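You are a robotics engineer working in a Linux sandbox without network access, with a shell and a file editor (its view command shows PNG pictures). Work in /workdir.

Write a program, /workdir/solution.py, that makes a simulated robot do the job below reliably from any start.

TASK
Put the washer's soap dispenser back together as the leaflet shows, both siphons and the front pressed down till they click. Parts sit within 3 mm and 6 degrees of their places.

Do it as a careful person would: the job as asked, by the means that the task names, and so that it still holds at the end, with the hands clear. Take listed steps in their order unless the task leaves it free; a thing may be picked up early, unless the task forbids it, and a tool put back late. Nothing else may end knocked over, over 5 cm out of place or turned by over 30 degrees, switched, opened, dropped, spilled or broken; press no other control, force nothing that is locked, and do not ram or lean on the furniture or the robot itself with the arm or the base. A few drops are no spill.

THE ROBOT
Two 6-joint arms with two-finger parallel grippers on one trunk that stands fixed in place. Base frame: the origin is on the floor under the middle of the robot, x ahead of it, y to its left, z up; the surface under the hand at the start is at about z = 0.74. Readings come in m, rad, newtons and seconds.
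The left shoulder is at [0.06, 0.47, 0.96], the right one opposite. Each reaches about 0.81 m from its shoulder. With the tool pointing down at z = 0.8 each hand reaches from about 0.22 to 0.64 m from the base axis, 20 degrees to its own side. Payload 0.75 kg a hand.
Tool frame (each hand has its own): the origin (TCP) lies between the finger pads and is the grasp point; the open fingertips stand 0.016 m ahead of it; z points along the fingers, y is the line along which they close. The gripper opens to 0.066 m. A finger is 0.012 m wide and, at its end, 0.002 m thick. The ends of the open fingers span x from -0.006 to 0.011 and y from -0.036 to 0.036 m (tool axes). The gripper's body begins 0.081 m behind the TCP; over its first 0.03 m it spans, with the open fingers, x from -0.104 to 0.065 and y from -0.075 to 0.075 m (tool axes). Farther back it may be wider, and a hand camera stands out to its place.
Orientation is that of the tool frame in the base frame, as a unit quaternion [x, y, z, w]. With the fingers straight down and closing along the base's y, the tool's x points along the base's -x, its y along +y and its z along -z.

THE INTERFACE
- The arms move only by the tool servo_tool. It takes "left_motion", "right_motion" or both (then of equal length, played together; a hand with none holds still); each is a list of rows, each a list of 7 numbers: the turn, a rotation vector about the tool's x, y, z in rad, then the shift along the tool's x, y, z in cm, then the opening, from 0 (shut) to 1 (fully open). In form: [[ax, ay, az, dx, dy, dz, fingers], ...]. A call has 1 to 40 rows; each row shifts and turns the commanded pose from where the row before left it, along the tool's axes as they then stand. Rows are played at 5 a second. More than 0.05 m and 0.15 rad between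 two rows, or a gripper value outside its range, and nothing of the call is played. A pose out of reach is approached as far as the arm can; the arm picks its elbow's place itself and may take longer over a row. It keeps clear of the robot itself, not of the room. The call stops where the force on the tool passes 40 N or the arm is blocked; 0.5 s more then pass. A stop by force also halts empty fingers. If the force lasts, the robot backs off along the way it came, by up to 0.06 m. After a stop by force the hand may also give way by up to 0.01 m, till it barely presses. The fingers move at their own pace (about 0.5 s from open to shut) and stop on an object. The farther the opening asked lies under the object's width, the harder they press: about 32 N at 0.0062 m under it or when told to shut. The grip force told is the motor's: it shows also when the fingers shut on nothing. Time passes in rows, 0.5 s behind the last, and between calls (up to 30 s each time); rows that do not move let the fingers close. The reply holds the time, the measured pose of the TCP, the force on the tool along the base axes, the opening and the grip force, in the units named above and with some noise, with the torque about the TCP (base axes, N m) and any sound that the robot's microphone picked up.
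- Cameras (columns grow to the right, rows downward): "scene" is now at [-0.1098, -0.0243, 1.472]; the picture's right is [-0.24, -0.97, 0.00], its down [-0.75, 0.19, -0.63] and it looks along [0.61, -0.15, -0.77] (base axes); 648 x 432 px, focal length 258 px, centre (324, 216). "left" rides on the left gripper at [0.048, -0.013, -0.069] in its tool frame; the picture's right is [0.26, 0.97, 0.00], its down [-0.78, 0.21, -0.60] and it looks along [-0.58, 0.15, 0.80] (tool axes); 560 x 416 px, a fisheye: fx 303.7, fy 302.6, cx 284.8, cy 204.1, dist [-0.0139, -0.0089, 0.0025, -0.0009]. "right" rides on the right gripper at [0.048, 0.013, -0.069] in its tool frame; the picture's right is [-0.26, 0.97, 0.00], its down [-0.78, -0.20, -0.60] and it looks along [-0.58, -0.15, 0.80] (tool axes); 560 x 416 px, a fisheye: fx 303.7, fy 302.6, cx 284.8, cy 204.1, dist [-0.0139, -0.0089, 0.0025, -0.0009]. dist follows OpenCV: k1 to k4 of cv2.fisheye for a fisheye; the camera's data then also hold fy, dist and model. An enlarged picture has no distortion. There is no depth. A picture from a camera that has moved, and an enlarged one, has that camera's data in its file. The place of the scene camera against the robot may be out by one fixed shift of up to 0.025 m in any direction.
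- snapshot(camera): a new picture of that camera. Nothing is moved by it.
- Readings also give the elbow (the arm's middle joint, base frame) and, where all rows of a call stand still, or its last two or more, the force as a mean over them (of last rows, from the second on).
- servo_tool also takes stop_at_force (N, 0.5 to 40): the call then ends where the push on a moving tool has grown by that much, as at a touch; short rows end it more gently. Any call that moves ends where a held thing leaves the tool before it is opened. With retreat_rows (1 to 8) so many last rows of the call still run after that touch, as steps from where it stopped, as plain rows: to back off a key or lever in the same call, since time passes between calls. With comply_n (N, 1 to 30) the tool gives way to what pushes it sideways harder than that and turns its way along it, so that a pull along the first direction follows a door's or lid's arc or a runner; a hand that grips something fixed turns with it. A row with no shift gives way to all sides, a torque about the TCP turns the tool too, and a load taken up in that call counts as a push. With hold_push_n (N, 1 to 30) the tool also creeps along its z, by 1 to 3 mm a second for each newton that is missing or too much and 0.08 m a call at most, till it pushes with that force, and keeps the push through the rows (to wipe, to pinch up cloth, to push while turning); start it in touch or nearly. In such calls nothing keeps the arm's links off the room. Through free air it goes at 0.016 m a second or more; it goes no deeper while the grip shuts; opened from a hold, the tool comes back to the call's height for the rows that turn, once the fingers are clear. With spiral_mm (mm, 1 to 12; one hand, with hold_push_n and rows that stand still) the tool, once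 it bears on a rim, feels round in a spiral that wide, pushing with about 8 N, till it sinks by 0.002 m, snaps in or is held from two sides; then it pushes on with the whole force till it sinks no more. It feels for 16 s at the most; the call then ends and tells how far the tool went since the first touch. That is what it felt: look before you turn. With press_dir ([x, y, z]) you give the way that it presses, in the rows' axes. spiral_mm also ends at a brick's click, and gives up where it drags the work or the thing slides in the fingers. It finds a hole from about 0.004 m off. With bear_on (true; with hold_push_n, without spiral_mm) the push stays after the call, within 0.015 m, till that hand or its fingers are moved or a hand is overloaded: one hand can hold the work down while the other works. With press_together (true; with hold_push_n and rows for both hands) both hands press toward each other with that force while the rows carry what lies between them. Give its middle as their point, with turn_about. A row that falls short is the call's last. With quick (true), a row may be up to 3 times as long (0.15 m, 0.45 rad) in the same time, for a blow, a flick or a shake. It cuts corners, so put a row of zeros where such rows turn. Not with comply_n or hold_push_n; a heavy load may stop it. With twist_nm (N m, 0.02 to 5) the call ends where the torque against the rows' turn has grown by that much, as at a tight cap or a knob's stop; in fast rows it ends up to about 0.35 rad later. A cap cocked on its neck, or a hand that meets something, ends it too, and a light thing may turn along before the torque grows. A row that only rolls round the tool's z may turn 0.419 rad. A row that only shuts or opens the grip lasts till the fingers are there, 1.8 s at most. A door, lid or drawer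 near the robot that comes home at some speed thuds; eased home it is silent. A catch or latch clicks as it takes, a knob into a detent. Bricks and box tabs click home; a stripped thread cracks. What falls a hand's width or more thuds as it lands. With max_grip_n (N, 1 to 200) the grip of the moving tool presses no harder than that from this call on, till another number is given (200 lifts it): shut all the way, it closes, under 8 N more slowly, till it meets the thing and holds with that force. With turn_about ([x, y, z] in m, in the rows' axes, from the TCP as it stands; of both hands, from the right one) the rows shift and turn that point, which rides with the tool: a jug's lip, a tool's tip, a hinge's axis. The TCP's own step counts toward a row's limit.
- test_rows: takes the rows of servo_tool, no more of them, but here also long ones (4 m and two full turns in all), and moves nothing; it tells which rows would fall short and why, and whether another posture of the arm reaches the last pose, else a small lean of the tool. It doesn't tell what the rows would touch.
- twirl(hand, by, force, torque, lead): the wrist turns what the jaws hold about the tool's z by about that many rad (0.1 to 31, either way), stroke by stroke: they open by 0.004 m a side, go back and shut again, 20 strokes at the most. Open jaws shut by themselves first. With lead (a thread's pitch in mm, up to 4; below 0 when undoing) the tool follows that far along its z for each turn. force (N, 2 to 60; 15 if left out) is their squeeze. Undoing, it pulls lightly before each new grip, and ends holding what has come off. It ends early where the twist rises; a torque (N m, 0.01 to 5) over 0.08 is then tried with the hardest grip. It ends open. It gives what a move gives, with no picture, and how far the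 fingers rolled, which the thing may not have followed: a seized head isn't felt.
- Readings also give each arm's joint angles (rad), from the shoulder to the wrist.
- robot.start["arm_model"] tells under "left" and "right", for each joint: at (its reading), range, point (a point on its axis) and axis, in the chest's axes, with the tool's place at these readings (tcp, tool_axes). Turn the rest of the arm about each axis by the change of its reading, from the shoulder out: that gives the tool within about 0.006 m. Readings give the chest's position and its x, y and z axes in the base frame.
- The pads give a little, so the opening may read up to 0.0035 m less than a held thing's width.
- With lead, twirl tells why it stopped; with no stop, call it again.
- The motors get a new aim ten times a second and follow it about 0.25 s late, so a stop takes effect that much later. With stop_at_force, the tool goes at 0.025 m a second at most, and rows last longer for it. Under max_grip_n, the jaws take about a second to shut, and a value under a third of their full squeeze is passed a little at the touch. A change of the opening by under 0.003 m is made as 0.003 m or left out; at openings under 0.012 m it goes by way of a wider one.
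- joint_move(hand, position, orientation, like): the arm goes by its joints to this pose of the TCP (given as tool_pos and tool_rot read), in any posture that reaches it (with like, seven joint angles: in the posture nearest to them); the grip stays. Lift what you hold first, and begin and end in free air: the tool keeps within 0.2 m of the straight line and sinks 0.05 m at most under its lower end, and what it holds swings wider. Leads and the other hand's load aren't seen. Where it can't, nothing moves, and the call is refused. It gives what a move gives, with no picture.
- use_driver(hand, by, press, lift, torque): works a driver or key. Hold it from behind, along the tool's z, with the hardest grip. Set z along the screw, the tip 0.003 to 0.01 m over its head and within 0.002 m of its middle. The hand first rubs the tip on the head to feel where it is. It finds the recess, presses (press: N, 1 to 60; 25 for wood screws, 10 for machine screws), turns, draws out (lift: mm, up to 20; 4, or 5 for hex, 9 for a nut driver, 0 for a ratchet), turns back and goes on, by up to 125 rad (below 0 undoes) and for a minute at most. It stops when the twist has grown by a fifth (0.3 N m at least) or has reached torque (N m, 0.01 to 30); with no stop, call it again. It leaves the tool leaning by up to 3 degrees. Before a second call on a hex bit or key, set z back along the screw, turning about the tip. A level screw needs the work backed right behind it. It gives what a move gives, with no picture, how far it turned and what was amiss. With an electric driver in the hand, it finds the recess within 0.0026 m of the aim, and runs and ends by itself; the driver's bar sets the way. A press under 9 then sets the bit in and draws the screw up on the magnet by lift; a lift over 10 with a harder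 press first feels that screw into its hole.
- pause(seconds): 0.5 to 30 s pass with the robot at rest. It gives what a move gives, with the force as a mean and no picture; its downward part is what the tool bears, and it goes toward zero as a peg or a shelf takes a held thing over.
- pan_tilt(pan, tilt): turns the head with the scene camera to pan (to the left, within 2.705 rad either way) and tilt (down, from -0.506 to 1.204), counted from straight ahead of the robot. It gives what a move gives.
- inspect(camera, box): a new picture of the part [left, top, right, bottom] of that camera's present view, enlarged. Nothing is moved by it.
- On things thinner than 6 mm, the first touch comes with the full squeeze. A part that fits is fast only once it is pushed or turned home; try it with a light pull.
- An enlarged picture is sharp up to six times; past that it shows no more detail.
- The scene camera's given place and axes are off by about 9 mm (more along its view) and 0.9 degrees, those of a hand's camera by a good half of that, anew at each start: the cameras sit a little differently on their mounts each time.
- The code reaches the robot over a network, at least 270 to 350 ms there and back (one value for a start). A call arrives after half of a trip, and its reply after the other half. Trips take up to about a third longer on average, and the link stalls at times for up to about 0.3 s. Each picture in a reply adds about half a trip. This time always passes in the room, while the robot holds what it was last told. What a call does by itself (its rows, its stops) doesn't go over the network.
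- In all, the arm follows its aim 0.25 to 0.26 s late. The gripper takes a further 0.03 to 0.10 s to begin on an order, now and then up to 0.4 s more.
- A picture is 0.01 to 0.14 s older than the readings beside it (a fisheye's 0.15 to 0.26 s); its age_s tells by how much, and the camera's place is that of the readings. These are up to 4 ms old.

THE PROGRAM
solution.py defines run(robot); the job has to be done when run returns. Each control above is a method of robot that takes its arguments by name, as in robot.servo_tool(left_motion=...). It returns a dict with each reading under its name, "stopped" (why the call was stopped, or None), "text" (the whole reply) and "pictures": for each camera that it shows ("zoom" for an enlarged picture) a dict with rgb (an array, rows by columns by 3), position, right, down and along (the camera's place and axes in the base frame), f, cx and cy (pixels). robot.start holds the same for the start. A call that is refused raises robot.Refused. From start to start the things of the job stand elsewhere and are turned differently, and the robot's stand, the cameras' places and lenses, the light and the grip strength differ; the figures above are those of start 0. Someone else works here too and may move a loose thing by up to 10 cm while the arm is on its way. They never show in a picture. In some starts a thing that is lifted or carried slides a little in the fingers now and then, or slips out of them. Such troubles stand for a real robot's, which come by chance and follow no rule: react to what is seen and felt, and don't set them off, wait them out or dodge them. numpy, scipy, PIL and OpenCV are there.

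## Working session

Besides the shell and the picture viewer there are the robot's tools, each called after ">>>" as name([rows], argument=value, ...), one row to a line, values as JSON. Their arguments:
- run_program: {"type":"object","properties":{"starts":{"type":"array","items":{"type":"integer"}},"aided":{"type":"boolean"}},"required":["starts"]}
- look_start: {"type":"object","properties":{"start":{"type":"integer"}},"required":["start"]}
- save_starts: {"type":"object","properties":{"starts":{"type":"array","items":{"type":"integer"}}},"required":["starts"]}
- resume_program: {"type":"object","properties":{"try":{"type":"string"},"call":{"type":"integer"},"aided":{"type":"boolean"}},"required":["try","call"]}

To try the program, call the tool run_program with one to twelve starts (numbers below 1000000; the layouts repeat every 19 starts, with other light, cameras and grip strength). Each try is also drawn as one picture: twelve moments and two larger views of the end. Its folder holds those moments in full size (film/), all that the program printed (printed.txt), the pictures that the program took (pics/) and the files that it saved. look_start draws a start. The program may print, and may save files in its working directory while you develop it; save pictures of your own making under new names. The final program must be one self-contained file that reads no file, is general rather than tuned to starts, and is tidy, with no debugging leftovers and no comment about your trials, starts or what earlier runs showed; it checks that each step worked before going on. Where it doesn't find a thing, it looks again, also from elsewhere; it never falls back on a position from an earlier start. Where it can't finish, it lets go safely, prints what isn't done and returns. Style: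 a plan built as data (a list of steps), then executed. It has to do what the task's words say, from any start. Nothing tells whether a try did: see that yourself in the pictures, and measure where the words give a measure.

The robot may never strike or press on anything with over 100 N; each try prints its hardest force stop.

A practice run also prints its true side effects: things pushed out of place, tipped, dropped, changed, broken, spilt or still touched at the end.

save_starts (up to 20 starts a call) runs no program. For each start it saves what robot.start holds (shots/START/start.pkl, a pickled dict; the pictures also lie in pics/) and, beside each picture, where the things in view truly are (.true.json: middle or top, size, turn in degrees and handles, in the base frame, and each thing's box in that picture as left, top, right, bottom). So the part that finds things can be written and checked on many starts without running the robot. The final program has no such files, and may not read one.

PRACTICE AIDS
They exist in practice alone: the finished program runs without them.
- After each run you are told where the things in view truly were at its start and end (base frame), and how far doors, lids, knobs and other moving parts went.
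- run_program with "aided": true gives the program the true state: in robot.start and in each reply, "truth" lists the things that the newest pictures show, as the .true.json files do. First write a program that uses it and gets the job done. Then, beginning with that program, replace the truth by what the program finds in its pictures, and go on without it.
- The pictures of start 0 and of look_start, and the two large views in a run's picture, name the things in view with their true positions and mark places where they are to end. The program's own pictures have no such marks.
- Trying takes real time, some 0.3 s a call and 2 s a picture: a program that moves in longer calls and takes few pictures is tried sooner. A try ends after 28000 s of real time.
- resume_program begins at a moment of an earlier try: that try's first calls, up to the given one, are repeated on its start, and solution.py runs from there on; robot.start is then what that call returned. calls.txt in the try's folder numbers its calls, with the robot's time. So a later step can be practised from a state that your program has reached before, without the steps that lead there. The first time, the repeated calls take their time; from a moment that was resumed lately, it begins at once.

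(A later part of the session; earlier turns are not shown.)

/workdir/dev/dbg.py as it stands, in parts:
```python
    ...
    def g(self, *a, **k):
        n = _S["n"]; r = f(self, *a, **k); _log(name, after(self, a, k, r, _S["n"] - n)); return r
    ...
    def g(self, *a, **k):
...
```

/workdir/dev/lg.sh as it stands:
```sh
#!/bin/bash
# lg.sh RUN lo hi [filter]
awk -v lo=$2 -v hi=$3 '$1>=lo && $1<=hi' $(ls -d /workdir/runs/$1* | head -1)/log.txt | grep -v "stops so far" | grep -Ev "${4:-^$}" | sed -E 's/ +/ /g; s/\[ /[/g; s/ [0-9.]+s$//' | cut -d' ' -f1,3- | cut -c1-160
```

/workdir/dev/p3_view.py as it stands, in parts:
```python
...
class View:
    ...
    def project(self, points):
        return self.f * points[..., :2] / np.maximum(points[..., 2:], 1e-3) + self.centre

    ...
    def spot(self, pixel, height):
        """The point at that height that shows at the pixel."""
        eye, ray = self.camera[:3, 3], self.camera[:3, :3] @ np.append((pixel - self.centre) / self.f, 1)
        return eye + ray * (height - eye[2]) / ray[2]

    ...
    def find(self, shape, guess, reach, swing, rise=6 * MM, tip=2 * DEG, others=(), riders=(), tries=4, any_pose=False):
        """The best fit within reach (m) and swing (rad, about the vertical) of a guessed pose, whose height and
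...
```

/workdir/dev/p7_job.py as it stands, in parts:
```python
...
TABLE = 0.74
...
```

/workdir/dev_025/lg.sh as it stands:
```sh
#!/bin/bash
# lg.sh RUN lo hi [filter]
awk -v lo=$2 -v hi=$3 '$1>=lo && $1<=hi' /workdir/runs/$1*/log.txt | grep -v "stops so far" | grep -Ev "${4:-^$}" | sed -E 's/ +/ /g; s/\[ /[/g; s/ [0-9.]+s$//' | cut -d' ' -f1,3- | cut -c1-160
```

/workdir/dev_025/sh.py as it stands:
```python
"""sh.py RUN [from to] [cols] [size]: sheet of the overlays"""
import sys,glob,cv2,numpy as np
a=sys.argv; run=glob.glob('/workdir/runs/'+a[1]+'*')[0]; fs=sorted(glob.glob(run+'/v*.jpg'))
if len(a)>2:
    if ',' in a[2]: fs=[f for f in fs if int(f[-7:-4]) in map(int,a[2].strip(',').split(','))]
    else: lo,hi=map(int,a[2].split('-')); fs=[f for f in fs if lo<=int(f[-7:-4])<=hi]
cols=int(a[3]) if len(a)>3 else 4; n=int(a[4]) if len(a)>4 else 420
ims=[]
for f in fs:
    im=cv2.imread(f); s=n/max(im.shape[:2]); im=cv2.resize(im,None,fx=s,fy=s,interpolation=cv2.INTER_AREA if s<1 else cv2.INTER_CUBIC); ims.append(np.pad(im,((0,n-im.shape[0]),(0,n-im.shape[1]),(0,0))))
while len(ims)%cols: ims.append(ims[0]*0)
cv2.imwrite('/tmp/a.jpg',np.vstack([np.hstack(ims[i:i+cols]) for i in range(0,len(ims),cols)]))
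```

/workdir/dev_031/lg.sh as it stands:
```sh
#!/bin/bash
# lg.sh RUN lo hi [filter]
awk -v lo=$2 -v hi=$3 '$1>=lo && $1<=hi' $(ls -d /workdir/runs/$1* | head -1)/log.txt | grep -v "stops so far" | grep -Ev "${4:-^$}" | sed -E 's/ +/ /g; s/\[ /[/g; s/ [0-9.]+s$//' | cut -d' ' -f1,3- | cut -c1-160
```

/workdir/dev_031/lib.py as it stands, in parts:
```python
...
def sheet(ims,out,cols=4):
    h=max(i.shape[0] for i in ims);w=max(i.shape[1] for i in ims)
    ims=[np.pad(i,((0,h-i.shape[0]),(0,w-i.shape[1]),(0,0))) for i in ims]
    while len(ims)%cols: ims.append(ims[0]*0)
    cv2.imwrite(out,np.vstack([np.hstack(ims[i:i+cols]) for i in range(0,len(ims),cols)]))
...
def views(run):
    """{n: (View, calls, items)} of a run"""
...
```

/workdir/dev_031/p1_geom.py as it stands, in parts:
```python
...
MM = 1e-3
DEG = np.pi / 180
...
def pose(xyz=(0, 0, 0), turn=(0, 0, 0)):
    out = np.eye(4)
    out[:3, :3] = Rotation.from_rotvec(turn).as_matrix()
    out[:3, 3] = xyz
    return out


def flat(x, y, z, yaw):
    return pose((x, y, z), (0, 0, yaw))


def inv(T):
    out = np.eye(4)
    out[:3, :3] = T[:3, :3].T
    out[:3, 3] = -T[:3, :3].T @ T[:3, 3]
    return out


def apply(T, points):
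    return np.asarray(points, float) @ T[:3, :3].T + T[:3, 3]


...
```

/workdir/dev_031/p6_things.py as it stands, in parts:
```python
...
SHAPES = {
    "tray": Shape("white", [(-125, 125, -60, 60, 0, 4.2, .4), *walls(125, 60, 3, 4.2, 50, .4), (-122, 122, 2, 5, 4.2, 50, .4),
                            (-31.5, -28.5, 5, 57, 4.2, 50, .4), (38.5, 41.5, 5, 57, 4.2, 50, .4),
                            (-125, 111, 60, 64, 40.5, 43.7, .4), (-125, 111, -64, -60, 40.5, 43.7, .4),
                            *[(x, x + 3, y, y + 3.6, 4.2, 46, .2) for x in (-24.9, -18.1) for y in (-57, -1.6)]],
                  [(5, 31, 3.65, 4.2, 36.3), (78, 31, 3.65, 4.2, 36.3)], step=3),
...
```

```bash
cd /workdir; for s in 32 36; do echo "#### $s"; awk '/put_in front/{on=1} on' runs/034_start$s/log.txt | grep -v "scan [0-9]" | head -62 | cut -c1-170; done
```

```text
#### 32
213   573 == put_in front
213   573   choose right tab True thick 18.0 hold [ 4.   3.5 75. ] tool (417.1 -354.7 819.2) yaw -1.8 tilt 0.3
214   577   grip 36.0 -> 35.8
215   584   move (417.2 -354.3 882.2) yaw -1.8 tilt 0.3 bend 1.97 miss [-13.7   1.3  -1.4] mm [ 1.2 -0.5 -0.3] deg
216   584   find front q0.84 m7.3 (419.2 -349.3 744.3) yaw -90.3 tilt 0.6 d [5.7 1.7 0.1] mm [ 0.6 -0.7  1.5] deg 0.2s
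217   586   grip 36.0 -> 35.8
219   593   settle x2 bend 1.94 miss [-0.2 -0.2  0.7] mm [0.2 0.2 0.2] deg
220   593   find front q0.74 m6.1 (419.6 -349.8 743.4) yaw -90.3 tilt 1.2 d [ 0.4 -0.5 -0.9] mm [ 0.2 -0.6  0.1] deg 0.1s
221   597   shift [  0.5   0.2 -27.4] short [-0.5 -0.6 -0.1] F [1.2 0.3 3. ]
222   597   find front q0.62 m5.0 (419.3 -350.0 743.5) yaw -90.3 tilt 1.1 d [-0.4 -0.2  0.1] mm [-0.   0.1 -0.1] deg 0.1s
223   600   grip 0.0 -> 17.5
224   604   move (422.1 -352.8 924.5) yaw 0.2 tilt 0.7 bend 1.84 miss [-2.7 -0.9 -3.5] mm [-0.4  0.4  0.1] deg
225   610      > heard: thud | stopped in row 23 (right hand): the held thing left the tool; the commanded pose is now the measured one
225   610   !! TROUBLE the right hand was stopped: stopped in row 23 (right hand): the held thing left the tool; the commanded pose is now the measured one
225   610 == recover
226   611   grip 0.0 -> 0.0
227   613   grip 15.0 -> 15.0
228   620   move (420.0 -380.0 1020.0) yaw 0.0 tilt 0.0 bend 1.66 miss [-2.2  0.5 -5.8] mm [ 0.8  1.  -0.1] deg
229   620   find tray q0.73 m15.0 (367.5 43.2 739.9) yaw 178.5 tilt 0.4 d [1.  4.8 0.2] mm [ 0.4 -0.1 -1.7] deg 0.5s
230   620   find tray q0.87 m9.6 (367.1 41.9 739.3) yaw 178.6 tilt 1.3 d [ 0.6  3.5 -0.4] mm [-1.3 -0.  -1.6] deg 0.4s
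231   620   find tray q0.72 m17.4 (367.5 43.1 739.7) yaw 178.5 tilt 0.1 d [1.  4.7 0.1] mm [ 0.1  0.  -1.7] deg 0.5s
232   620   find tray q0.70 m14.8 (368.6 43.6 738.1) yaw 178.5 tilt 0.6 d [ 2.1  5.2 -1.6] mm [ 0.6 -0.2 -1.7] deg 0.5s
233   628   grip 66.0 -> 65.8
234   632   move (307.5 -350.0 960.0) yaw 0.0 tilt 0.0 bend 2.15 miss [-1.9  1.  -1.3] mm [ 1.   0.4 -0.2] deg
236   635   move (420.0 -380.0 1020.0) yaw 0.0 tilt 0.0 bend 1.65 miss [-2.4  0.2 -5.5] mm [1.1 1.2 0.1] deg
236   635   find tray q0.83 m3.8 (366.5 35.7 738.6) yaw -180.0 tilt 0.1 d [ 0.  -2.7 -1. ] mm [ 0.1  0.  -0.2] deg 0.4s
237   640   grip 66.0 -> 65.8
238   645   move (307.5 -100.0 960.0) yaw 0.0 tilt 0.0 bend 1.47 miss [-0.6 -1.1 -1.7] mm [-0.2  0.5 -0. ] deg
240   652   move (420.0 -380.0 1020.0) yaw 0.0 tilt 0.0 bend 1.66 miss [-3.6  0.3 -4.4] mm [0.8 1.  0.3] deg
240   652   find tray q0.77 m12.7 (362.4 44.3 740.2) yaw -180.0 tilt 1.1 d [-4.   5.9  0.6] mm [ 1.1 -0.2 -0.2] deg 0.6s
241   655   grip 66.0 -> 66.0
242   660   move (307.5 150.0 960.0) yaw 0.0 tilt 0.0 bend 1.65 miss [ 1.5  1.9 -0.3] mm [-0.2 -0.4  0.4] deg
244   664   move (420.0 330.0 1020.0) yaw 0.0 tilt 0.0 bend 1.57 miss [-0.6 -1.3 -3.8] mm [-0.3  0.2  0. ] deg
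244   664   find tray q0.74 m15.7 (366.2 45.3 738.9) yaw 178.5 tilt 0.3 d [-0.3  6.9 -0.8] mm [ 0.2  0.3 -1.8] deg 0.7s
245   668   grip 66.0 -> 65.8
246   671   move (507.5 -350.0 960.0) yaw 0.0 tilt 0.0 bend 1.38 miss [-3.4 -0.5 -5.8] mm [0.8 0.9 0.1] deg
248   675   move (420.0 -380.0 1020.0) yaw 0.0 tilt 0.0 bend 1.65 miss [-1.  -0.7 -3.9] mm [0.8 0.6 0.2] deg
248   675   find tray q0.00 m-inf (366.5 38.4 739.7) yaw -179.7 tilt 0.0 d [ 0. -0.  0.] mm [ 0. -0.  0.] deg 0.3s
249   679   grip 66.0 -> 65.8
250   684   move (493.7 -123.8 960.0) yaw -60.0 tilt 0.0 bend 0.66 miss [-0.9 -0.6 -6.7] mm [-0.1  1.  -0.1] deg
252   690   move (420.0 -380.0 1020.0) yaw 0.0 tilt 0.0 bend 1.65 miss [-2.4  0.2 -4.7] mm [0.9 1.  0.3] deg
252   690   find tray q0.00 m-inf (366.5 38.4 739.7) yaw -179.7 tilt 0.0 d [-0. -0. -0.] mm [-0. -0.  0.] deg 0.3s
253   694   grip 66.0 -> 66.0
254   698   move (507.5 150.0 960.0) yaw 0.0 tilt 0.0 bend 0.64 miss [ 1.6  0.  -3.6] mm [-0.2  0.3  0.6] deg
256   702   move (420.0 330.0 1020.0) yaw 0.0 tilt 0.0 bend 1.57 miss [-0.8 -1.8 -2.6] mm [-0.5 -0.   0. ] deg
256   702   find tray q0.79 m8.9 (365.3 42.7 740.1) yaw 178.3 tilt 1.0 d [-1.2  4.3  0.4] mm [-1.   0.3 -2. ] deg 0.7s
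256   702   !! TROUBLE the front is not in sight
256   702 == recover
257   702   find tray q0.73 m15.0 (367.5 43.2 739.8) yaw 178.5 tilt 0.4 d [1.  4.8 0.2] mm [ 0.4 -0.1 -1.7] deg 0.6s
258   702   find tray q0.87 m9.4 (367.2 41.9 739.2) yaw 178.6 tilt 1.3 d [ 0.7  3.5 -0.5] mm [-1.3 -0.1 -1.6] deg 0.5s
259   702   find tray q0.72 m17.4 (367.5 43.1 739.7) yaw 178.5 tilt 0.1 d [1.  4.7 0.1] mm [ 0.1  0.  -1.7] deg 0.7s
260   702   find tray q0.70 m15.0 (368.3 43.5 738.5) yaw 178.5 tilt 0.5 d [ 1.8  5.1 -1.1] mm [ 0.5 -0.1 -1.7] deg 0.5s
261   714   grip 66.0 -> 65.8
262   717   move (307.5 -350.0 960.0) yaw 0.0 tilt 0.0 bend 2.15 miss [-3.   0.7 -1.7] mm [ 1.   0.4 -0.2] deg
264   720   move (420.0 -380.0 1020.0) yaw 0.0 tilt 0.0 bend 1.66 miss [-3.6 -0.  -5.2] mm [1.  0.7 0.1] deg
264   720   find tray q0.85 m3.8 (366.5 35.2 738.5) yaw -179.9 tilt 0.1 d [ 0.  -3.2 -1.2] mm [ 0.1  0.  -0.2] deg 0.4s
265   725   grip 66.0 -> 65.8
266   731   move (307.5 -100.0 960.0) yaw 0.0 tilt 0.0 bend 1.48 miss [-0.8 -2.  -1.9] mm [ 0.1  0.4 -0.1] deg
268   737   move (420.0 -380.0 1020.0) yaw 0.0 tilt 0.0 bend 1.66 miss [-2.8 -0.6 -5. ] mm [0.7 0.9 0.1] deg
268   737   find tray q0.77 m12.8 (362.2 44.0 740.0) yaw -179.8 tilt 1.0 d [-4.3  5.6  0.3] mm [ 1.  -0.1 -0.1] deg 0.6s
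269   740   grip 66.0 -> 66.0
270   745   move (307.5 150.0 960.0) yaw 0.0 tilt 0.0 bend 1.64 miss [ 0.4  0.1 -1.1] mm [-0.1 -0.1  0.1] deg
#### 36
173   441 == put_in front
173   441   choose right tab True thick 18.0 hold [ 4.   3.5 75. ] tool (343.5 -377.4 819.2) yaw -0.5 tilt 0.3
174   445   grip 36.0 -> 35.9
175   452   move (343.5 -377.1 882.2) yaw -0.5 tilt 0.3 bend 2.22 miss [4.5 2.8 3.8] mm [ 1.2 -0.8  0.5] deg
176   452   find front q0.81 m7.2 (343.5 -372.2 743.8) yaw -85.2 tilt 0.7 d [ 3.3  1.6 -0.3] mm [0.6 0.7 5.3] deg 0.2s
177   455   grip 36.0 -> 35.9
180   464   settle x3 bend 2.25 miss [ 0.4 -0.  -0. ] mm [ 0.1 -0.  -0. ] deg
181   464   find front q0.72 m5.8 (343.7 -371.3 743.8) yaw -85.0 tilt 0.9 d [ 0.3  0.9 -0. ] mm [ 0.5 -0.2  0.2] deg 0.1s
182   468   shift [ -0.2   0.4 -26.2] short [-1. -0.  0.] F [ 1.  -0.5  2.2]
183   468   find front q0.61 m4.5 (343.7 -371.3 744.0) yaw -84.9 tilt 1.1 d [-0.1  0.1  0.2] mm [0.1 0.1 0.1] deg 0.1s
184   471   grip 0.0 -> 17.4
185   475   move (349.3 -376.4 923.1) yaw 4.7 tilt 0.6 bend 2.14 miss [-1.9  0.3 -1.1] mm [-0.2  0.1  0.3] deg
186   482   move (235.8 -32.8 922.6) yaw -86.8 tilt 0.1 bend 1.40 miss [ 2.3 -5.9 -1.4] mm [-1.3 -1.  -0.4] deg
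187   482   find tray q0.72 m7.9 (366.4 37.0 732.0) yaw -175.8 tilt 3.0 d [-3.2  7.7 -8. ] mm [-1.7 -2.5  1. ] deg 1.1s
187   482   level bias [3.4 4.1 0. ]
187   482   see_both off seat [ -6.1  67.7 117.6] mm [-0.3 -1.6 -1.3] deg pads [ 4.   1.  65.6] mm 
188   486   move (224.5 28.0 922.6) yaw -85.7 tilt 0.1 bend 1.04 miss [ 3.1 -5.5 -2.9] mm [-1.2 -1.1 -0.8] deg
189   488   grip 66.0 -> 65.5
191   500   move (347.0 192.1 893.9) yaw -135.7 tilt 38.0 bend 1.75 miss [-0.5 -1.  -0.1] mm [ 0.1 -0.1 -0.1] deg
192   504      > stopped in row 13 (right hand): the held thing left the tool; the commanded pose is now the measured one
192   504   !! TROUBLE the right hand was stopped: stopped in row 13 (right hand): the held thing left the tool; the commanded pose is now the measured one
192   504 == recover
193   505   grip 0.0 -> 0.0
195   517   move (420.0 330.0 1020.0) yaw 0.0 tilt 0.0 bend 1.58 miss [-3.7  0.1 -0.6] mm [-0.3  0.   0.2] deg
196   519   grip 15.0 -> 15.1
197   527   move (420.0 -380.0 1020.0) yaw 0.0 tilt 0.0 bend 1.70 miss [-1.8  1.8 -6.2] mm [1.1 1.2 0.1] deg
198   527   find tray q0.67 m11.7 (367.7 28.4 740.9) yaw 179.6 tilt 0.5 d [  9.6 -14.1  12. ] mm [-0.5 -0.  -4.6] deg 0.6s
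199   531   grip 66.0 -> 65.5
200   538   move (276.2 24.5 954.0) yaw 0.0 tilt 0.0 bend 0.79 miss [ 0.6 -0.5 -2.8] mm [-0.3  0.7 -0. ] deg
202   546   move (420.0 -380.0 1020.0) yaw 0.0 tilt 0.0 bend 1.71 miss [-2.3  0.9 -5.3] mm [1.3 1.1 0.3] deg
202   546   find tray q0.63 m13.7 (359.3 44.3 734.1) yaw -176.7 tilt 3.6 d [1.2 1.8 5.3] mm [ 2.8  2.3 -0.9] deg 1.0s
202   546   second_look 
203   546   find tray q0.53 m7.3 (371.0 27.5 735.7) yaw 179.6 tilt 1.3 d [ 12.9 -15.    6.8] mm [-1.3 -0.  -4.6] deg 0.5s
204   546   find tray q0.60 m13.9 (368.6 28.6 739.5) yaw 179.6 tilt 0.3 d [ 10.5 -13.9  10.6] mm [-0.2  0.1 -4.7] deg 0.6s
205   555   grip 66.0 -> 65.5
206   562   move (276.6 24.4 954.0) yaw 0.0 tilt 0.0 bend 0.80 miss [-0.8 -1.  -2.2] mm [-0.3  0.6 -0.1] deg
208   570   move (420.0 -380.0 1020.0) yaw 0.0 tilt 0.0 bend 1.70 miss [-2.4  1.  -4. ] mm [1.1 1.1 0.2] deg
208   570   find tray q0.64 m14.3 (359.1 44.1 734.3) yaw -176.7 tilt 3.6 d [1.  1.6 5.4] mm [ 2.7  2.3 -0.9] deg 0.8s
208   570   second_look 
209   570   find tray q0.65 m12.2 (373.4 29.5 733.0) yaw 179.5 tilt 0.6 d [ 15.2 -13.1   4.2] mm [ 0.1 -0.6 -4.8] deg 0.5s
210   576   grip 66.0 -> 65.5
211   583   move (282.5 5.2 954.0) yaw 0.0 tilt 0.0 bend 0.94 miss [-0.5 -0.7 -2. ] mm [-0.4  0.4 -0.1] deg
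213   590   move (420.0 -380.0 1020.0) yaw 0.0 tilt 0.0 bend 1.70 miss [-1.9  0.1 -4.9] mm [1.1 1.1 0.3] deg
213   590   find tray q0.62 m13.6 (358.1 43.7 735.6) yaw -176.4 tilt 3.2 d [-0.   1.2  6.7] mm [ 2.2  2.3 -0.6] deg 0.7s
213   590   second_look 1.50 t91
214   594   grip 66.0 -> 65.5
215   597   move (307.5 -350.0 960.0) yaw 0.0 tilt 0.0 bend 2.18 miss [-2.5 -1.4 -1.3] mm [ 0.9  0.6 -0.3] deg
217   601   move (420.0 -380.0 1020.0) yaw 0.0 tilt 0.0 bend 1.71 miss [-1.9  0.5 -5.2] mm [1.  0.8 0.3] deg
217   601   find tray q0.41 m0.9 (358.0 46.9 730.6) yaw -176.8 tilt 0.2 d [-0.2  4.3  1.7] mm [-0.1  0.2 -1.1] deg 0.3s
218   605   grip 66.0 -> 65.5
219   610   move (307.5 -100.0 960.0) yaw 0.0 tilt 0.0 bend 1.46 miss [-0.7 -1.4 -0.8] mm [0.  0.5 0.1] deg
221   617   move (420.0 -380.0 1020.0) yaw 0.0 tilt 0.0 bend 1.71 miss [-3.8  0.8 -3.9] mm [1.  1.2 0.3] deg
221   617   find tray q0.74 m13.2 (350.4 41.5 741.3) yaw -176.0 tilt 3.8 d [-7.7 -1.1 12.4] mm [ 2.7  2.7 -0.3] deg 0.7s
222   621   grip 66.0 -> 65.5
223   625   move (307.5 150.0 960.0) yaw 0.0 tilt 0.0 bend 1.66 miss [ 1.7  0.8 -0.4] mm [ 0.1 -0.1  0.7] deg
225   630   move (420.0 330.0 1020.0) yaw 0.0 tilt 0.0 bend 1.58 miss [-4.1  0.1 -1.4] mm [-0.2  0.1  0.7] deg
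225   630   find tray q0.59 m9.6 (362.6 28.3 739.9) yaw 179.0 tilt 0.5 d [  4.4 -14.2  11.1] mm [-0.5 -0.2 -5.3] deg 0.6s
226   634   grip 66.0 -> 65.5
227   636   move (507.5 -350.0 960.0) yaw 0.0 tilt 0.0 bend 1.45 miss [-3.6 -1.2 -8.3] mm [1.1 1.3 0. ] deg
229   640   move (420.0 -380.0 1020.0) yaw 0.0 tilt 0.0 bend 1.70 miss [-2.   1.4 -4.5] mm [1.  0.9 0.1] deg
229   640   find tray q0.00 m-inf (358.1 42.5 728.9) yaw -175.7 tilt 0.0 d [ 0. -0. -0.] mm [ 0.  0. -0.] deg 0.3s
230   645   grip 66.0 -> 65.5
```

```bash
cd /workdir; ls runs/034_start36 runs/034_start36/film | head -60 | tr '\n' ' '; cat dev/sh.py dev/mx.py; grep -h -B2 "left the tool" runs/0{2,3}*/log.txt | grep -v TROUBLE | cut -c1-150 | head -60
```

```text
runs/034_start36: calls.txt film film.png joints.pkl log.txt pics printed.txt solution.py start.pkl state002.pkl state009.pkl state011.pkl state030.pkl state069.pkl state107.pkl state143.pkl state173.pkl state192.pkl state241.pkl state289.pkl state329.pkl state373.pkl v005.jpg v007.jpg v008.jpg v010.jpg v011.jpg v013.jpg v018.jpg v020.jpg v030.jpg v033.jpg v039.jpg v041.jpg v045.jpg v049.jpg v054.jpg v056.jpg v059.jpg v068.jpg v069.jpg v073.jpg v079.jpg v081.jpg v085.jpg v089.jpg v092.jpg v110.jpg v114.jpg v116.jpg v120.jpg v124.jpg v129.jpg v146.jpg v151.jpg v153.jpg v157.jpg v161.jpg v163.jpg """sh.py RUN [from to] [cols] [size]: sheet of the overlays"""
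import sys,glob,cv2,numpy as np
a=sys.argv; run=sorted(glob.glob('/workdir/runs/'+a[1]+'*'))[0]; fs=sorted(glob.glob(run+'/v*.jpg'))
if len(a)>2:
    if ',' in a[2]: fs=[f for f in fs if int(f[-7:-4]) in map(int,a[2].strip(',').split(','))]
    else: lo,hi=map(int,a[2].split('-')); fs=[f for f in fs if lo<=int(f[-7:-4])<=hi]
cols=int(a[3]) if len(a)>3 else 4; n=int(a[4]) if len(a)>4 else 420
ims=[]
for f in fs:
    im=cv2.imread(f); s=n/max(im.shape[:2]); im=cv2.resize(im,None,fx=s,fy=s,interpolation=cv2.INTER_AREA if s<1 else cv2.INTER_CUBIC); ims.append(np.pad(im,((0,n-im.shape[0]),(0,n-im.shape[1]),(0,0))))
while len(ims)%cols: ims.append(ims[0]*0)
cv2.imwrite('/tmp/a.jpg',np.vstack([np.hstack(ims[i:i+cols]) for i in range(0,len(ims),cols)]))
"""mx.py cols size RUN:n,n ...: sheet of overlays from several runs"""
import sys,glob,cv2,numpy as np
cols,n=int(sys.argv[1]),int(sys.argv[2]); ims=[]
for a in sys.argv[3:]:
    run,ns=a.split(':'); run=sorted(glob.glob('/workdir/runs/'+run+'*'))[0]
    for k in ns.split(','):
        im=cv2.imread(f'{run}/v{int(k):03d}.jpg'); s=n/im.shape[1]; im=cv2.resize(im,None,fx=s,fy=s,interpolation=cv2.INTER_AREA if s<1 else cv2.INTER_CUBIC); ims.append(im)
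rows=[]
for i in range(0,len(ims),cols):
    r=ims[i:i+cols]; h=max(x.shape[0] for x in r); row=np.hstack([np.pad(x,((0,h-x.shape[0]),(0,0),(0,0))) for x in r]); rows.append(np.pad(row,((0,0),(0,cols*n-row.shape[1]),(0,0))))
cv2.imwrite('/tmp/a.jpg',np.vstack(rows))
198   490   find tray q0.80 n459 (361.9 12.5 738.1) yaw 178.7 tilt 0.1 d [-0.1 -0.4 -0.2] mm [-0.   0.1 -0. ] deg 0.2s
198   490   see_both off seat [-1.2  0.9 47.2] mm [ 1.  -0.  -0.2] deg pads [-0.3  1.8 70. ] mm 
201   500      > stopped in row 9 (right hand): the held thing left the tool; the commanded pose is now the measured one
--
167   423   find front q0.59 m4.4 (421.2 -348.7 744.4) yaw -90.9 tilt 1.5 d [-0.4 -0.   0.2] mm [ 0.1  0.1 -0.1] deg 0.1s
168   425   grip 0.0 -> 17.3
169   428      > stopped in row 7 (right hand): the held thing left the tool; the commanded pose is now the measured one
--
 38   102   grip 0.0 -> 5.1
 39   106   move (374.7 -130.6 907.8) yaw 111.0 tilt 19.0 bend 1.64 miss [-0.9 -0.5 -1.9] mm [-0.5  0.3  0.2] deg
 40   109      > stopped in row 10 (right hand): the held thing left the tool; the commanded pose is now the measured one
--
 63   172   find tray q0.73 m11.2 (367.3 39.2 733.1) yaw -175.3 tilt 0.4 d [-0.6 -0.3 -0.3] mm [0.  0.  0.2] deg 0.3s
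 63   172   see_both off seat [-1.5  2.9 49.6] mm [ 0.4 -0.  -0.6] deg pads [ 0.1  3.3 68.9] mm 
 66   182      > stopped in row 5 (right hand): the held thing left the tool; the commanded pose is now the measured one
--
334   974   find front q0.63 m5.0 (435.3 -364.2 744.4) yaw -94.6 tilt 2.8 d [-0.9 -0.4  0.1] mm [-0.2  0.  -0.2] deg 0.1s
335   977   grip 0.0 -> 17.5
336   980      > stopped in row 12 (right hand): the held thing left the tool; the commanded pose is now the measured one
--
167   508   move (420.0 -380.0 1020.0) yaw 0.0 tilt 0.0 bend 1.69 miss [ 0.2  2.7 -0.7] mm [0.6 0.1 0.1] deg
167   508   hand_over done
168   512      > heard: thud | stopped in row 10 (left hand): the held thing left the tool; the commanded pose is now the measured one
--
 47   128   grip 0.0 -> 5.1
 48   132   move (365.9 -112.5 907.7) yaw -107.7 tilt 19.2 bend 1.07 miss [-0.1 -0.9 -4.5] mm [-0.4  0.1 -0.1] deg
 49   139      > stopped in row 28 (right hand): the held thing left the tool; the commanded pose is now the measured one
--
223   600   grip 0.0 -> 17.5
224   604   move (422.1 -352.8 924.5) yaw 0.2 tilt 0.7 bend 1.84 miss [-2.7 -0.9 -3.5] mm [-0.4  0.4  0.1] deg
225   610      > heard: thud | stopped in row 23 (right hand): the held thing left the tool; the commanded pose is now the measured one
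--
 39   114   find insert q0.74 m10.4 (344.0 -117.3 745.3) yaw 90.1 tilt 1.0 d [ 0.6 -0.9  0.1] mm [-0.2 -0.1 -0.1] deg 0.1s
 40   117   grip 0.0 -> 5.3
 41   120      > stopped in row 11 (right hand): the held thing left the tool; the commanded pose is now the measured one
--
189   488   grip 66.0 -> 65.5
191   500   move (347.0 192.1 893.9) yaw -135.7 tilt 38.0 bend 1.75 miss [-0.5 -1.  -0.1] mm [ 0.1 -0.1 -0.1] deg
192   504      > stopped in row 13 (right hand): the held thing left the tool; the commanded pose is now the measured one
```

View /workdir/runs/034_start36/film.png

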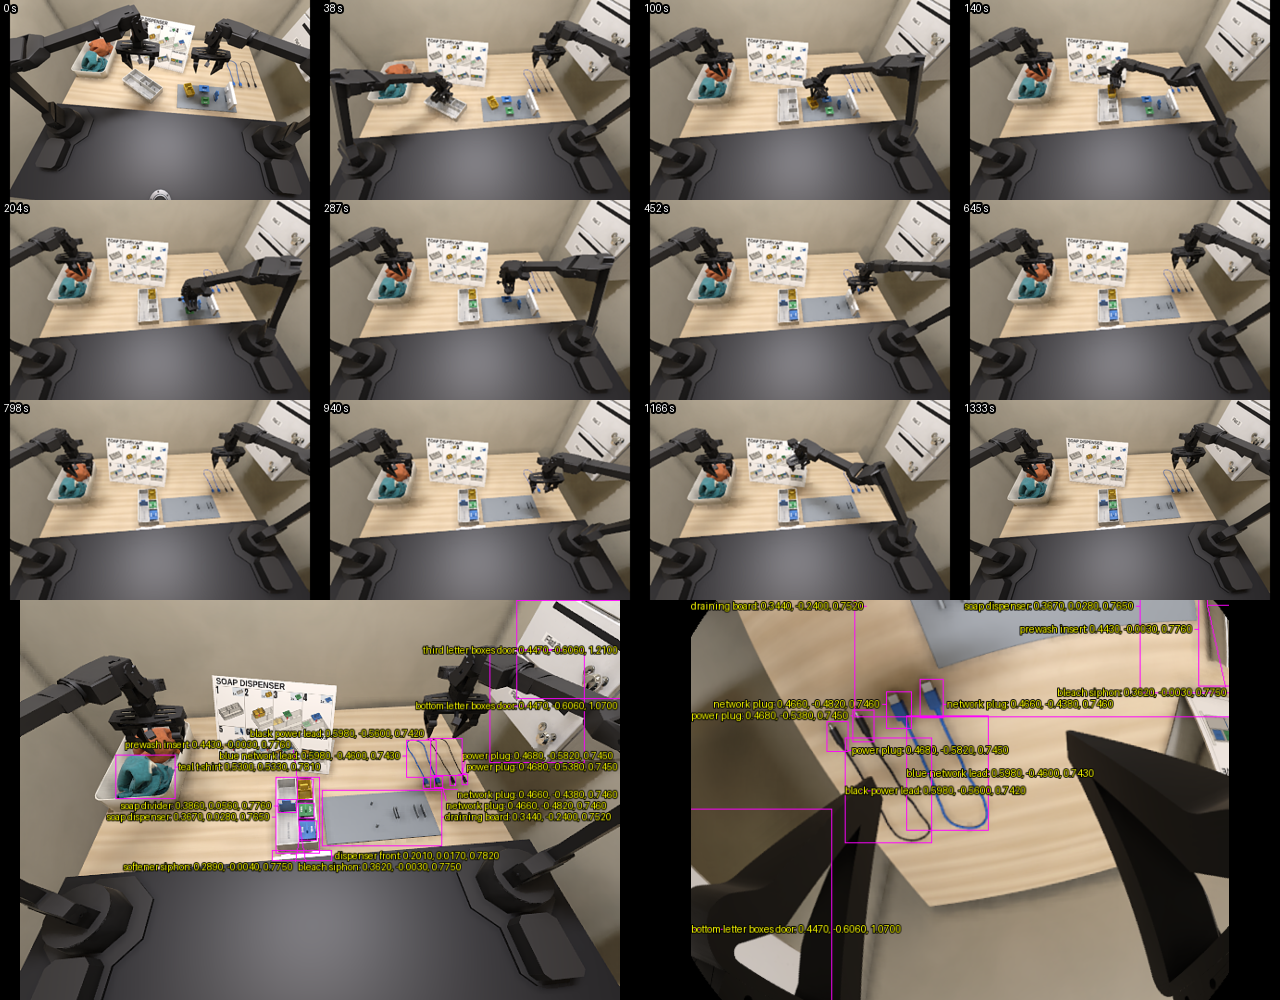

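```bash
cd /workdir; grep -h "find board" runs/03[14]*/log.txt | cut -c1-90; grep -h "draining board middle" -o runs/034*/printed.txt | head -1; dev/lg.sh 034_start31 0 30 "grip|find_fingers" | cut -c1-120; python3 dev/mx.py 2 640 034_start31:11 034_start36:176,187,198
```

```text
 11    21   find board q0.75 m10.5 (360.9 -272.4 739.6) yaw -99.0 tilt 1.2 d [-39.1  -2.4 
  8    10   find board q0.77 m10.7 (384.0 -243.0 742.8) yaw -96.4 tilt 1.3 d [-16.   27.  
 11    20   find board q0.88 m13.7 (417.2 -279.9 734.7) yaw -87.2 tilt 0.8 d [17.2 -9.9 -5
  8    11   find board q0.86 m12.5 (438.4 -218.4 734.3) yaw -99.3 tilt 1.1 d [38.4 51.6 -5
  8    10   find board q0.80 m12.0 (447.7 -366.5 744.2) yaw -91.0 tilt 0.8 d [ 47.7 -96.5 
  8    11   find board q0.81 m11.6 (449.1 -236.0 739.7) yaw -90.5 tilt 0.4 d [49.1 34.  -0
  8    12   find board q0.81 m12.3 (393.3 -277.9 738.3) yaw -88.0 tilt 0.7 d [-6.7 -7.9 -1
  8    12   find board q0.86 m13.3 (396.0 -269.0 731.4) yaw -89.3 tilt 1.0 d [-4.   1.  -8
  8    12   find board q0.69 m9.3 (416.6 -236.6 744.7) yaw -91.1 tilt 1.4 d [16.6 33.4  4.
 11    21   find board q0.83 m12.0 (346.1 -242.1 739.8) yaw -90.1 tilt 0.7 d [-53.9  27.9 
 11    20   find board q0.71 m9.7 (336.0 -185.6 736.6) yaw -90.8 tilt 0.9 d [-64.   84.4  
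  8    12   find board q0.81 m11.6 (415.5 -209.9 739.1) yaw -92.0 tilt 0.6 d [15.5 60.1 -0
  8    12   find board q0.76 m10.7 (356.6 -241.9 736.7) yaw -90.7 tilt 0.0 d [-43.4  28.1 
 11    20   find board q0.83 m12.0 (325.8 -246.7 740.7) yaw -90.3 tilt 0.6 d [-74.2  23.3 
  8     9   find board q0.80 m12.0 (349.1 -341.6 737.9) yaw -91.0 tilt 0.4 d [-50.9 -71.6 
 11    21   find board q0.79 m11.3 (339.5 -247.3 736.9) yaw -90.6 tilt 0.5 d [-60.5  22.7 
  8    10   find board q0.85 m13.1 (408.1 -273.6 734.9) yaw -87.2 tilt 0.2 d [ 8.1 -3.6 -5
  8     9   find board q0.78 m11.7 (436.1 -293.2 743.4) yaw -81.9 tilt 0.9 d [ 36.1 -23.2 
 1 == get_ready
 5 move (420.0 330.0 1020.0) yaw 0.0 tilt 0.0 bend 1.59 miss [-0.6 -2. 0. ] mm [-0.5 -0.1 -0.3] deg
 10 move (420.0 -380.0 1020.0) yaw 0.0 tilt 0.0 bend 1.65 miss [-1.3 1.6 -2.6] mm [0.8 0.5 0.3] deg
 14 move (290.0 330.0 955.0) yaw 0.0 tilt 0.0 bend 2.18 miss [0.2 1. 0.8] mm [-0.2 0. -0. ] deg
 20 move (420.0 330.0 1020.0) yaw 0.0 tilt 0.0 bend 1.59 miss [-1.2 -0.8 -0.9] mm [-0.2 0.1 -0.2] deg
 20 == survey
 20 find tray q0.81 m23.7 (390.3 154.4 733.4) yaw -103.8 tilt 0.9 d [-29.7 14.4 -6.6] mm [0.5 0.8 -103.8] deg
 20 find board q0.71 m9.7 (336.0 -185.6 736.6) yaw -90.8 tilt 0.9 d [-64. 84.4 -3.4] mm [0.3 0.9 -0.8] deg
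 20 find insert q0.70 m10.7 (334.4 -34.2 739.1) yaw 8.7 tilt 3.5 d [-65.6 95.8 -4.9] mm [-3.8 0.2 -81.3] deg
 20 find bleach siphon q0.78 m9.7 (290.4 -220.9 744.6) yaw 89.5 tilt 0.4 d [-109.6 79.1 0.6] mm [0. -0.4 -0.5] deg
 20 find softener siphon q0.82 m10.8 (378.3 -222.0 743.0) yaw 89.2 tilt 0.3 d [-21.7 78. -1. ] mm [0.1 -0.3 -0.8] deg
 20 find divider q0.71 m7.9 (335.2 -295.2 742.4) yaw 87.3 tilt 0.2 d [-64.8 4.8 -1.6] mm [-0.2 0.1 -2.7] deg
 20 find front q0.93 m8.1 (333.8 -377.3 741.4) yaw 89.3 tilt 0.3 d [-66.2 -77.3 -2.6] mm [0.2 0.2 -0.7] deg
 20 find front q0.83 m9.8 (333.5 -369.2 741.6) yaw -90.6 tilt 0.2 d [-66.5 -69.2 -2.4] mm [0.1 0.2 -0.6] deg
 20 == bring_tray
 31 move (392.6 149.2 864.0) yaw 76.2 tilt 0.0 bend 1.54 miss [1.3 2. -1.4] mm [0.3 0.1 -0. ] deg
 31 find tray q0.60 m11.5 (398.9 156.3 736.9) yaw -105.2 tilt 2.1 d [8.6 1.9 -3.1] mm [1.9 -0.9 -1.4] deg
 31 level bias [-1.9 0.9 1.4]
 40 settle x2 bend 1.55 miss [-0.6 -0.3 -0. ] mm [0. 0. -0.2] deg
 40 find tray q0.54 m7.2 (396.6 151.5 737.1) yaw -104.0 tilt 0.2 d [-0.3 -0.6 0.3] mm [-0.2 0. -0.2] deg
 40 find tray q0.54 m7.2 (396.6 151.5 737.1) yaw -104.0 tilt 0.2 d [-0.3 -0.6 0.3] mm [-0.2 0. -0.2] deg
 47 shift [-0. -0.1 -22.5] short [0.2 -0. 0.9] F [0.3 0.3 1.6]
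 47 find tray q0.50 m6.1 (396.7 151.3 737.2) yaw -104.2 tilt 0.2 d [0.1 -0.2 0.1] mm [-0.1 0. -0.2] deg
 47 find tray q0.50 m6.1 (396.7 151.3 737.2) yaw -104.2 tilt 0.2 d [0.1 -0.2 0.1] mm [-0.1 0. -0.2] deg
 54 move (399.6 146.9 792.4) yaw 76.0 tilt 0.0 bend 1.54 miss [-2. 1.1 -5.1] mm [0.7 0.7 -0.1] deg
 56 move (352.9 151.5 792.4) yaw 76.4 tilt 0.3 bend 1.71 miss [1.2 1.4 -3.7] mm [0.6 0.5 -0.2] deg
 63 move (346.3 152.2 792.4) yaw 0.2 tilt 0.3 bend 1.75 miss [-0.5 1.8 -3.1] mm [0.3 0.5 0.1] deg
 66 move (368.3 68.2 792.4) yaw 0.2 tilt 0.3 bend 1.34 miss [0.3 5. -3.6] mm [0.5 0.6 0.1] deg
 67 move (368.3 68.2 783.4) yaw 0.2 tilt 0.3 bend 1.33 miss [2.1 2.6 0.2] mm [0.6 0. 0.1] deg
 73 move (370.9 68.7 864.0) yaw 0.4 tilt 0.5 bend 1.27 miss [0.4 0.3 -1.8] mm [0.3 -0. -0. ] deg
 79 move (420.0 330.0 1020.0) yaw 0.0 tilt 0.0 bend 1.59 miss [-1.3 -2.6 -0.6] mm [-0.6 0.3 -0.1] deg
 79 find tray q0.73 m18.6 (366.3 77.8 739.6) yaw -179.6 tilt 0.8 d [-5.7 5.7 -0.4] mm [-0.3 1.3 -179.6] deg
 79 == put_in insert
 79 choose right tab True thick 6.0 hold [-0. -0.6 59. ] tool (337.0 -32.2 798.0) yaw 98.1 tilt 23.0
```

View /tmp/a.jpg

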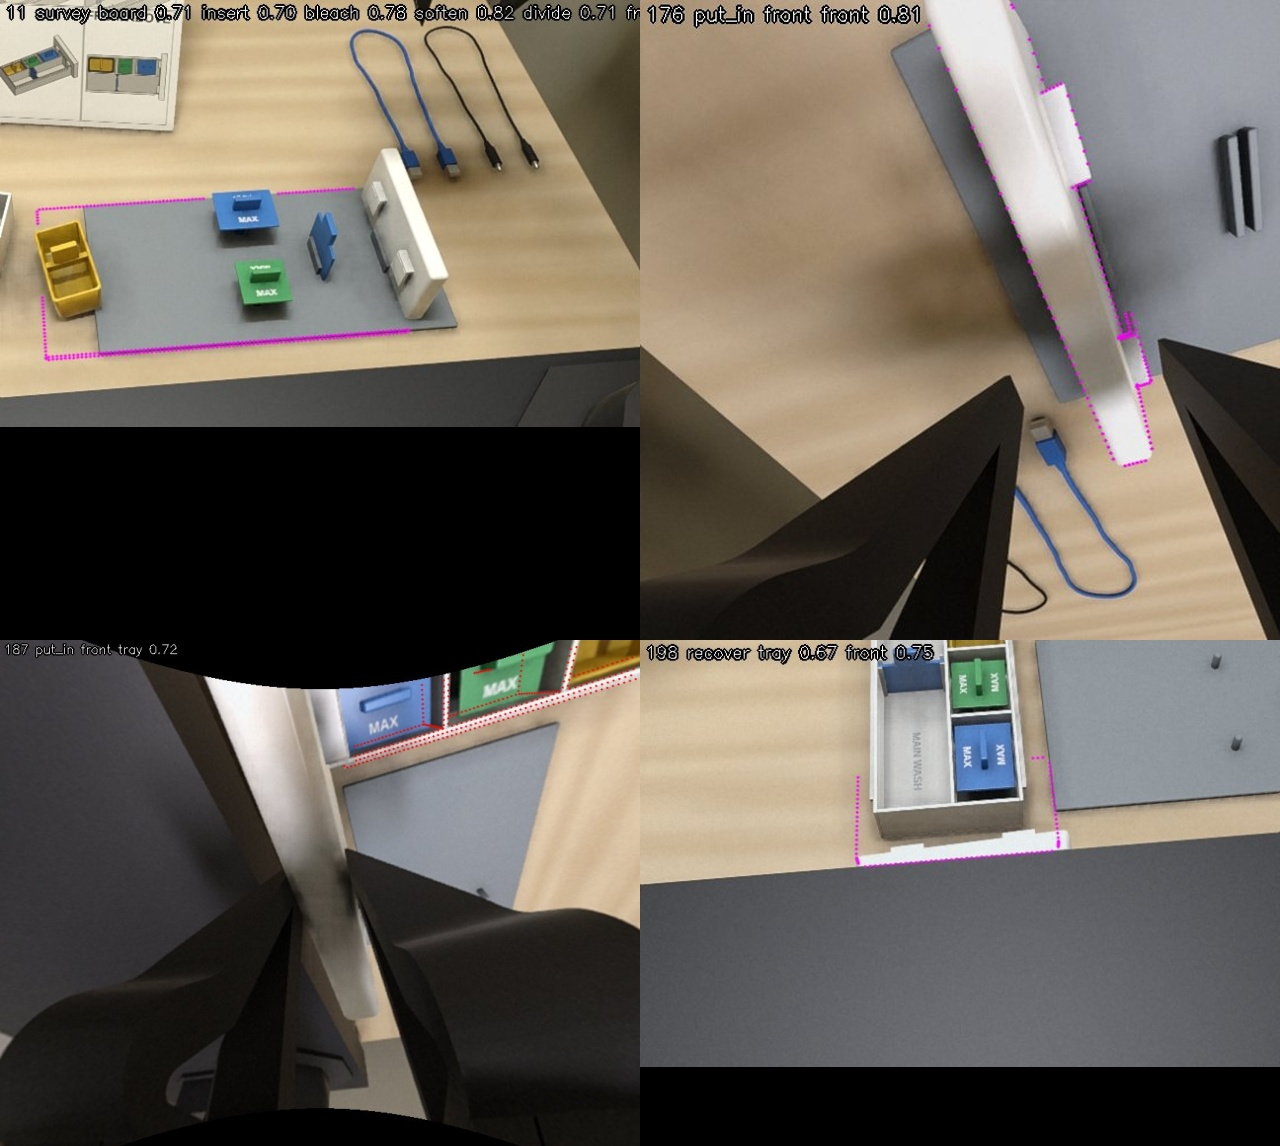

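```bash
cd /workdir/dev; cat > t39.py <<'E'
from lib import *
import time
for run in sorted(glob.glob('/workdir/runs/03[14]*')):
    run=run.split('/')[-1]; V=views(run); n=[k for k in V if any(c[0] is SHAPES['board'] for c in V[k][1])][0]; v=V[n][0]
    v.hidden=(v.rgb.max(2)==0).astype('u1'); out=[]
    for tries in (4,12):
        t=time.time(); f=v.find(SHAPES["board"], flat(.4, -.27, TABLE, -np.pi / 2), .12, .4, tip=DEG,tries=tries); out.append('%.0f q%.2f m%.1f %.1fs'%(f.T[1,3]*1e3,f.quality,f.merit,time.time()-t))
    t=time.time(); g=max((v.find(SHAPES["board"], f.T@pose((x,0,0)), .03, .02, tip=DEG) for x in (-.06,0,.06)),key=lambda f:f.merit); out.append('%.0f q%.2f m%.1f %.1fs'%(g.T[1,3]*1e3,g.quality,g.merit,time.time()-t))
    print(run,' | '.join(out))
V=views('034_start36'); ims=[]
v=V[198][0]; im=v.rgb[:,:,::-1].astype('u1'); 
for px in ((1216-640,668-640),(1237-640,748-640)):
    px=np.array(px)*v.size[0]/640; b=v.spot(px,TABLE+.006); print(b)
    c=cv2.resize(im[int(px[1])-25:int(px[1])+10,int(px[0])-15:int(px[0])+20],None,fx=12,fy=12,interpolation=cv2.INTER_CUBIC)
    for h in (0,10,20,30):
        p=v.project(apply(inv(v.camera),b+[0,0,h*MM])); p=(p-[int(px[0])-15,int(px[1])-25]+.5)*12; cv2.circle(c,tuple(p.astype(int)),3,(0,0,255),-1)
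    ims.append(c)
sheet(ims,'/tmp/a.jpg',2)
E
python3 t39.py
```

```text
031_start21 -272 q0.75 m10.5 0.2s | -272 q0.75 m10.5 0.2s | -272 q0.76 m10.5 0.1s
031_start22 -243 q0.77 m10.7 0.2s | -243 q0.77 m10.7 0.2s | -243 q0.79 m11.1 0.1s
031_start23 -280 q0.88 m13.7 0.2s | -280 q0.88 m13.7 0.2s | -280 q0.88 m13.7 0.1s
031_start24 -218 q0.86 m12.5 0.2s | -218 q0.86 m12.5 0.2s | -219 q0.86 m12.6 0.1s
031_start25 -367 q0.80 m12.0 0.2s | -367 q0.80 m12.0 0.2s | -366 q0.80 m12.1 0.1s
031_start26 -236 q0.81 m11.6 0.2s | -236 q0.81 m11.6 0.2s | -236 q0.81 m11.6 0.1s
031_start27 -278 q0.81 m12.3 0.2s | -278 q0.81 m12.3 0.2s | -278 q0.81 m12.3 0.1s
031_start28 -269 q0.86 m13.3 0.2s | -269 q0.86 m13.3 0.2s | -269 q0.87 m13.5 0.1s
034_start29 -237 q0.69 m9.3 0.2s | -237 q0.70 m9.5 0.2s | -236 q0.71 m9.7 0.1s
034_start30 -242 q0.83 m12.0 0.2s | -242 q0.83 m12.0 0.2s | -242 q0.83 m12.1 0.1s
034_start31 -186 q0.71 m9.7 0.2s | -186 q0.71 m9.7 0.2s | -237 q0.77 m10.8 0.1s
034_start32 -210 q0.81 m11.6 0.2s | -210 q0.81 m11.6 0.2s | -210 q0.81 m11.6 0.1s
034_start33 -242 q0.76 m10.7 0.1s | -242 q0.76 m10.7 0.2s | -242 q0.77 m10.8 0.1s
034_start34 -247 q0.83 m12.0 0.2s | -247 q0.83 m12.0 0.2s | -247 q0.83 m12.1 0.1s
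034_start35 -342 q0.80 m12.0 0.2s | -342 q0.80 m12.0 0.2s | -342 q0.80 m12.0 0.1s
034_start36 -247 q0.79 m11.3 0.1s | -247 q0.79 m11.3 0.2s | -247 q0.79 m11.3 0.1s
034_start37 -274 q0.85 m13.1 0.1s | -274 q0.85 m13.1 0.2s | -274 q0.86 m13.2 0.1s
034_start38 -293 q0.78 m11.7 0.2s | -293 q0.78 m11.7 0.2s | -293 q0.78 m11.6 0.1s
[ 0.38 -0.22  0.75]
[ 0.3  -0.22  0.75]
```

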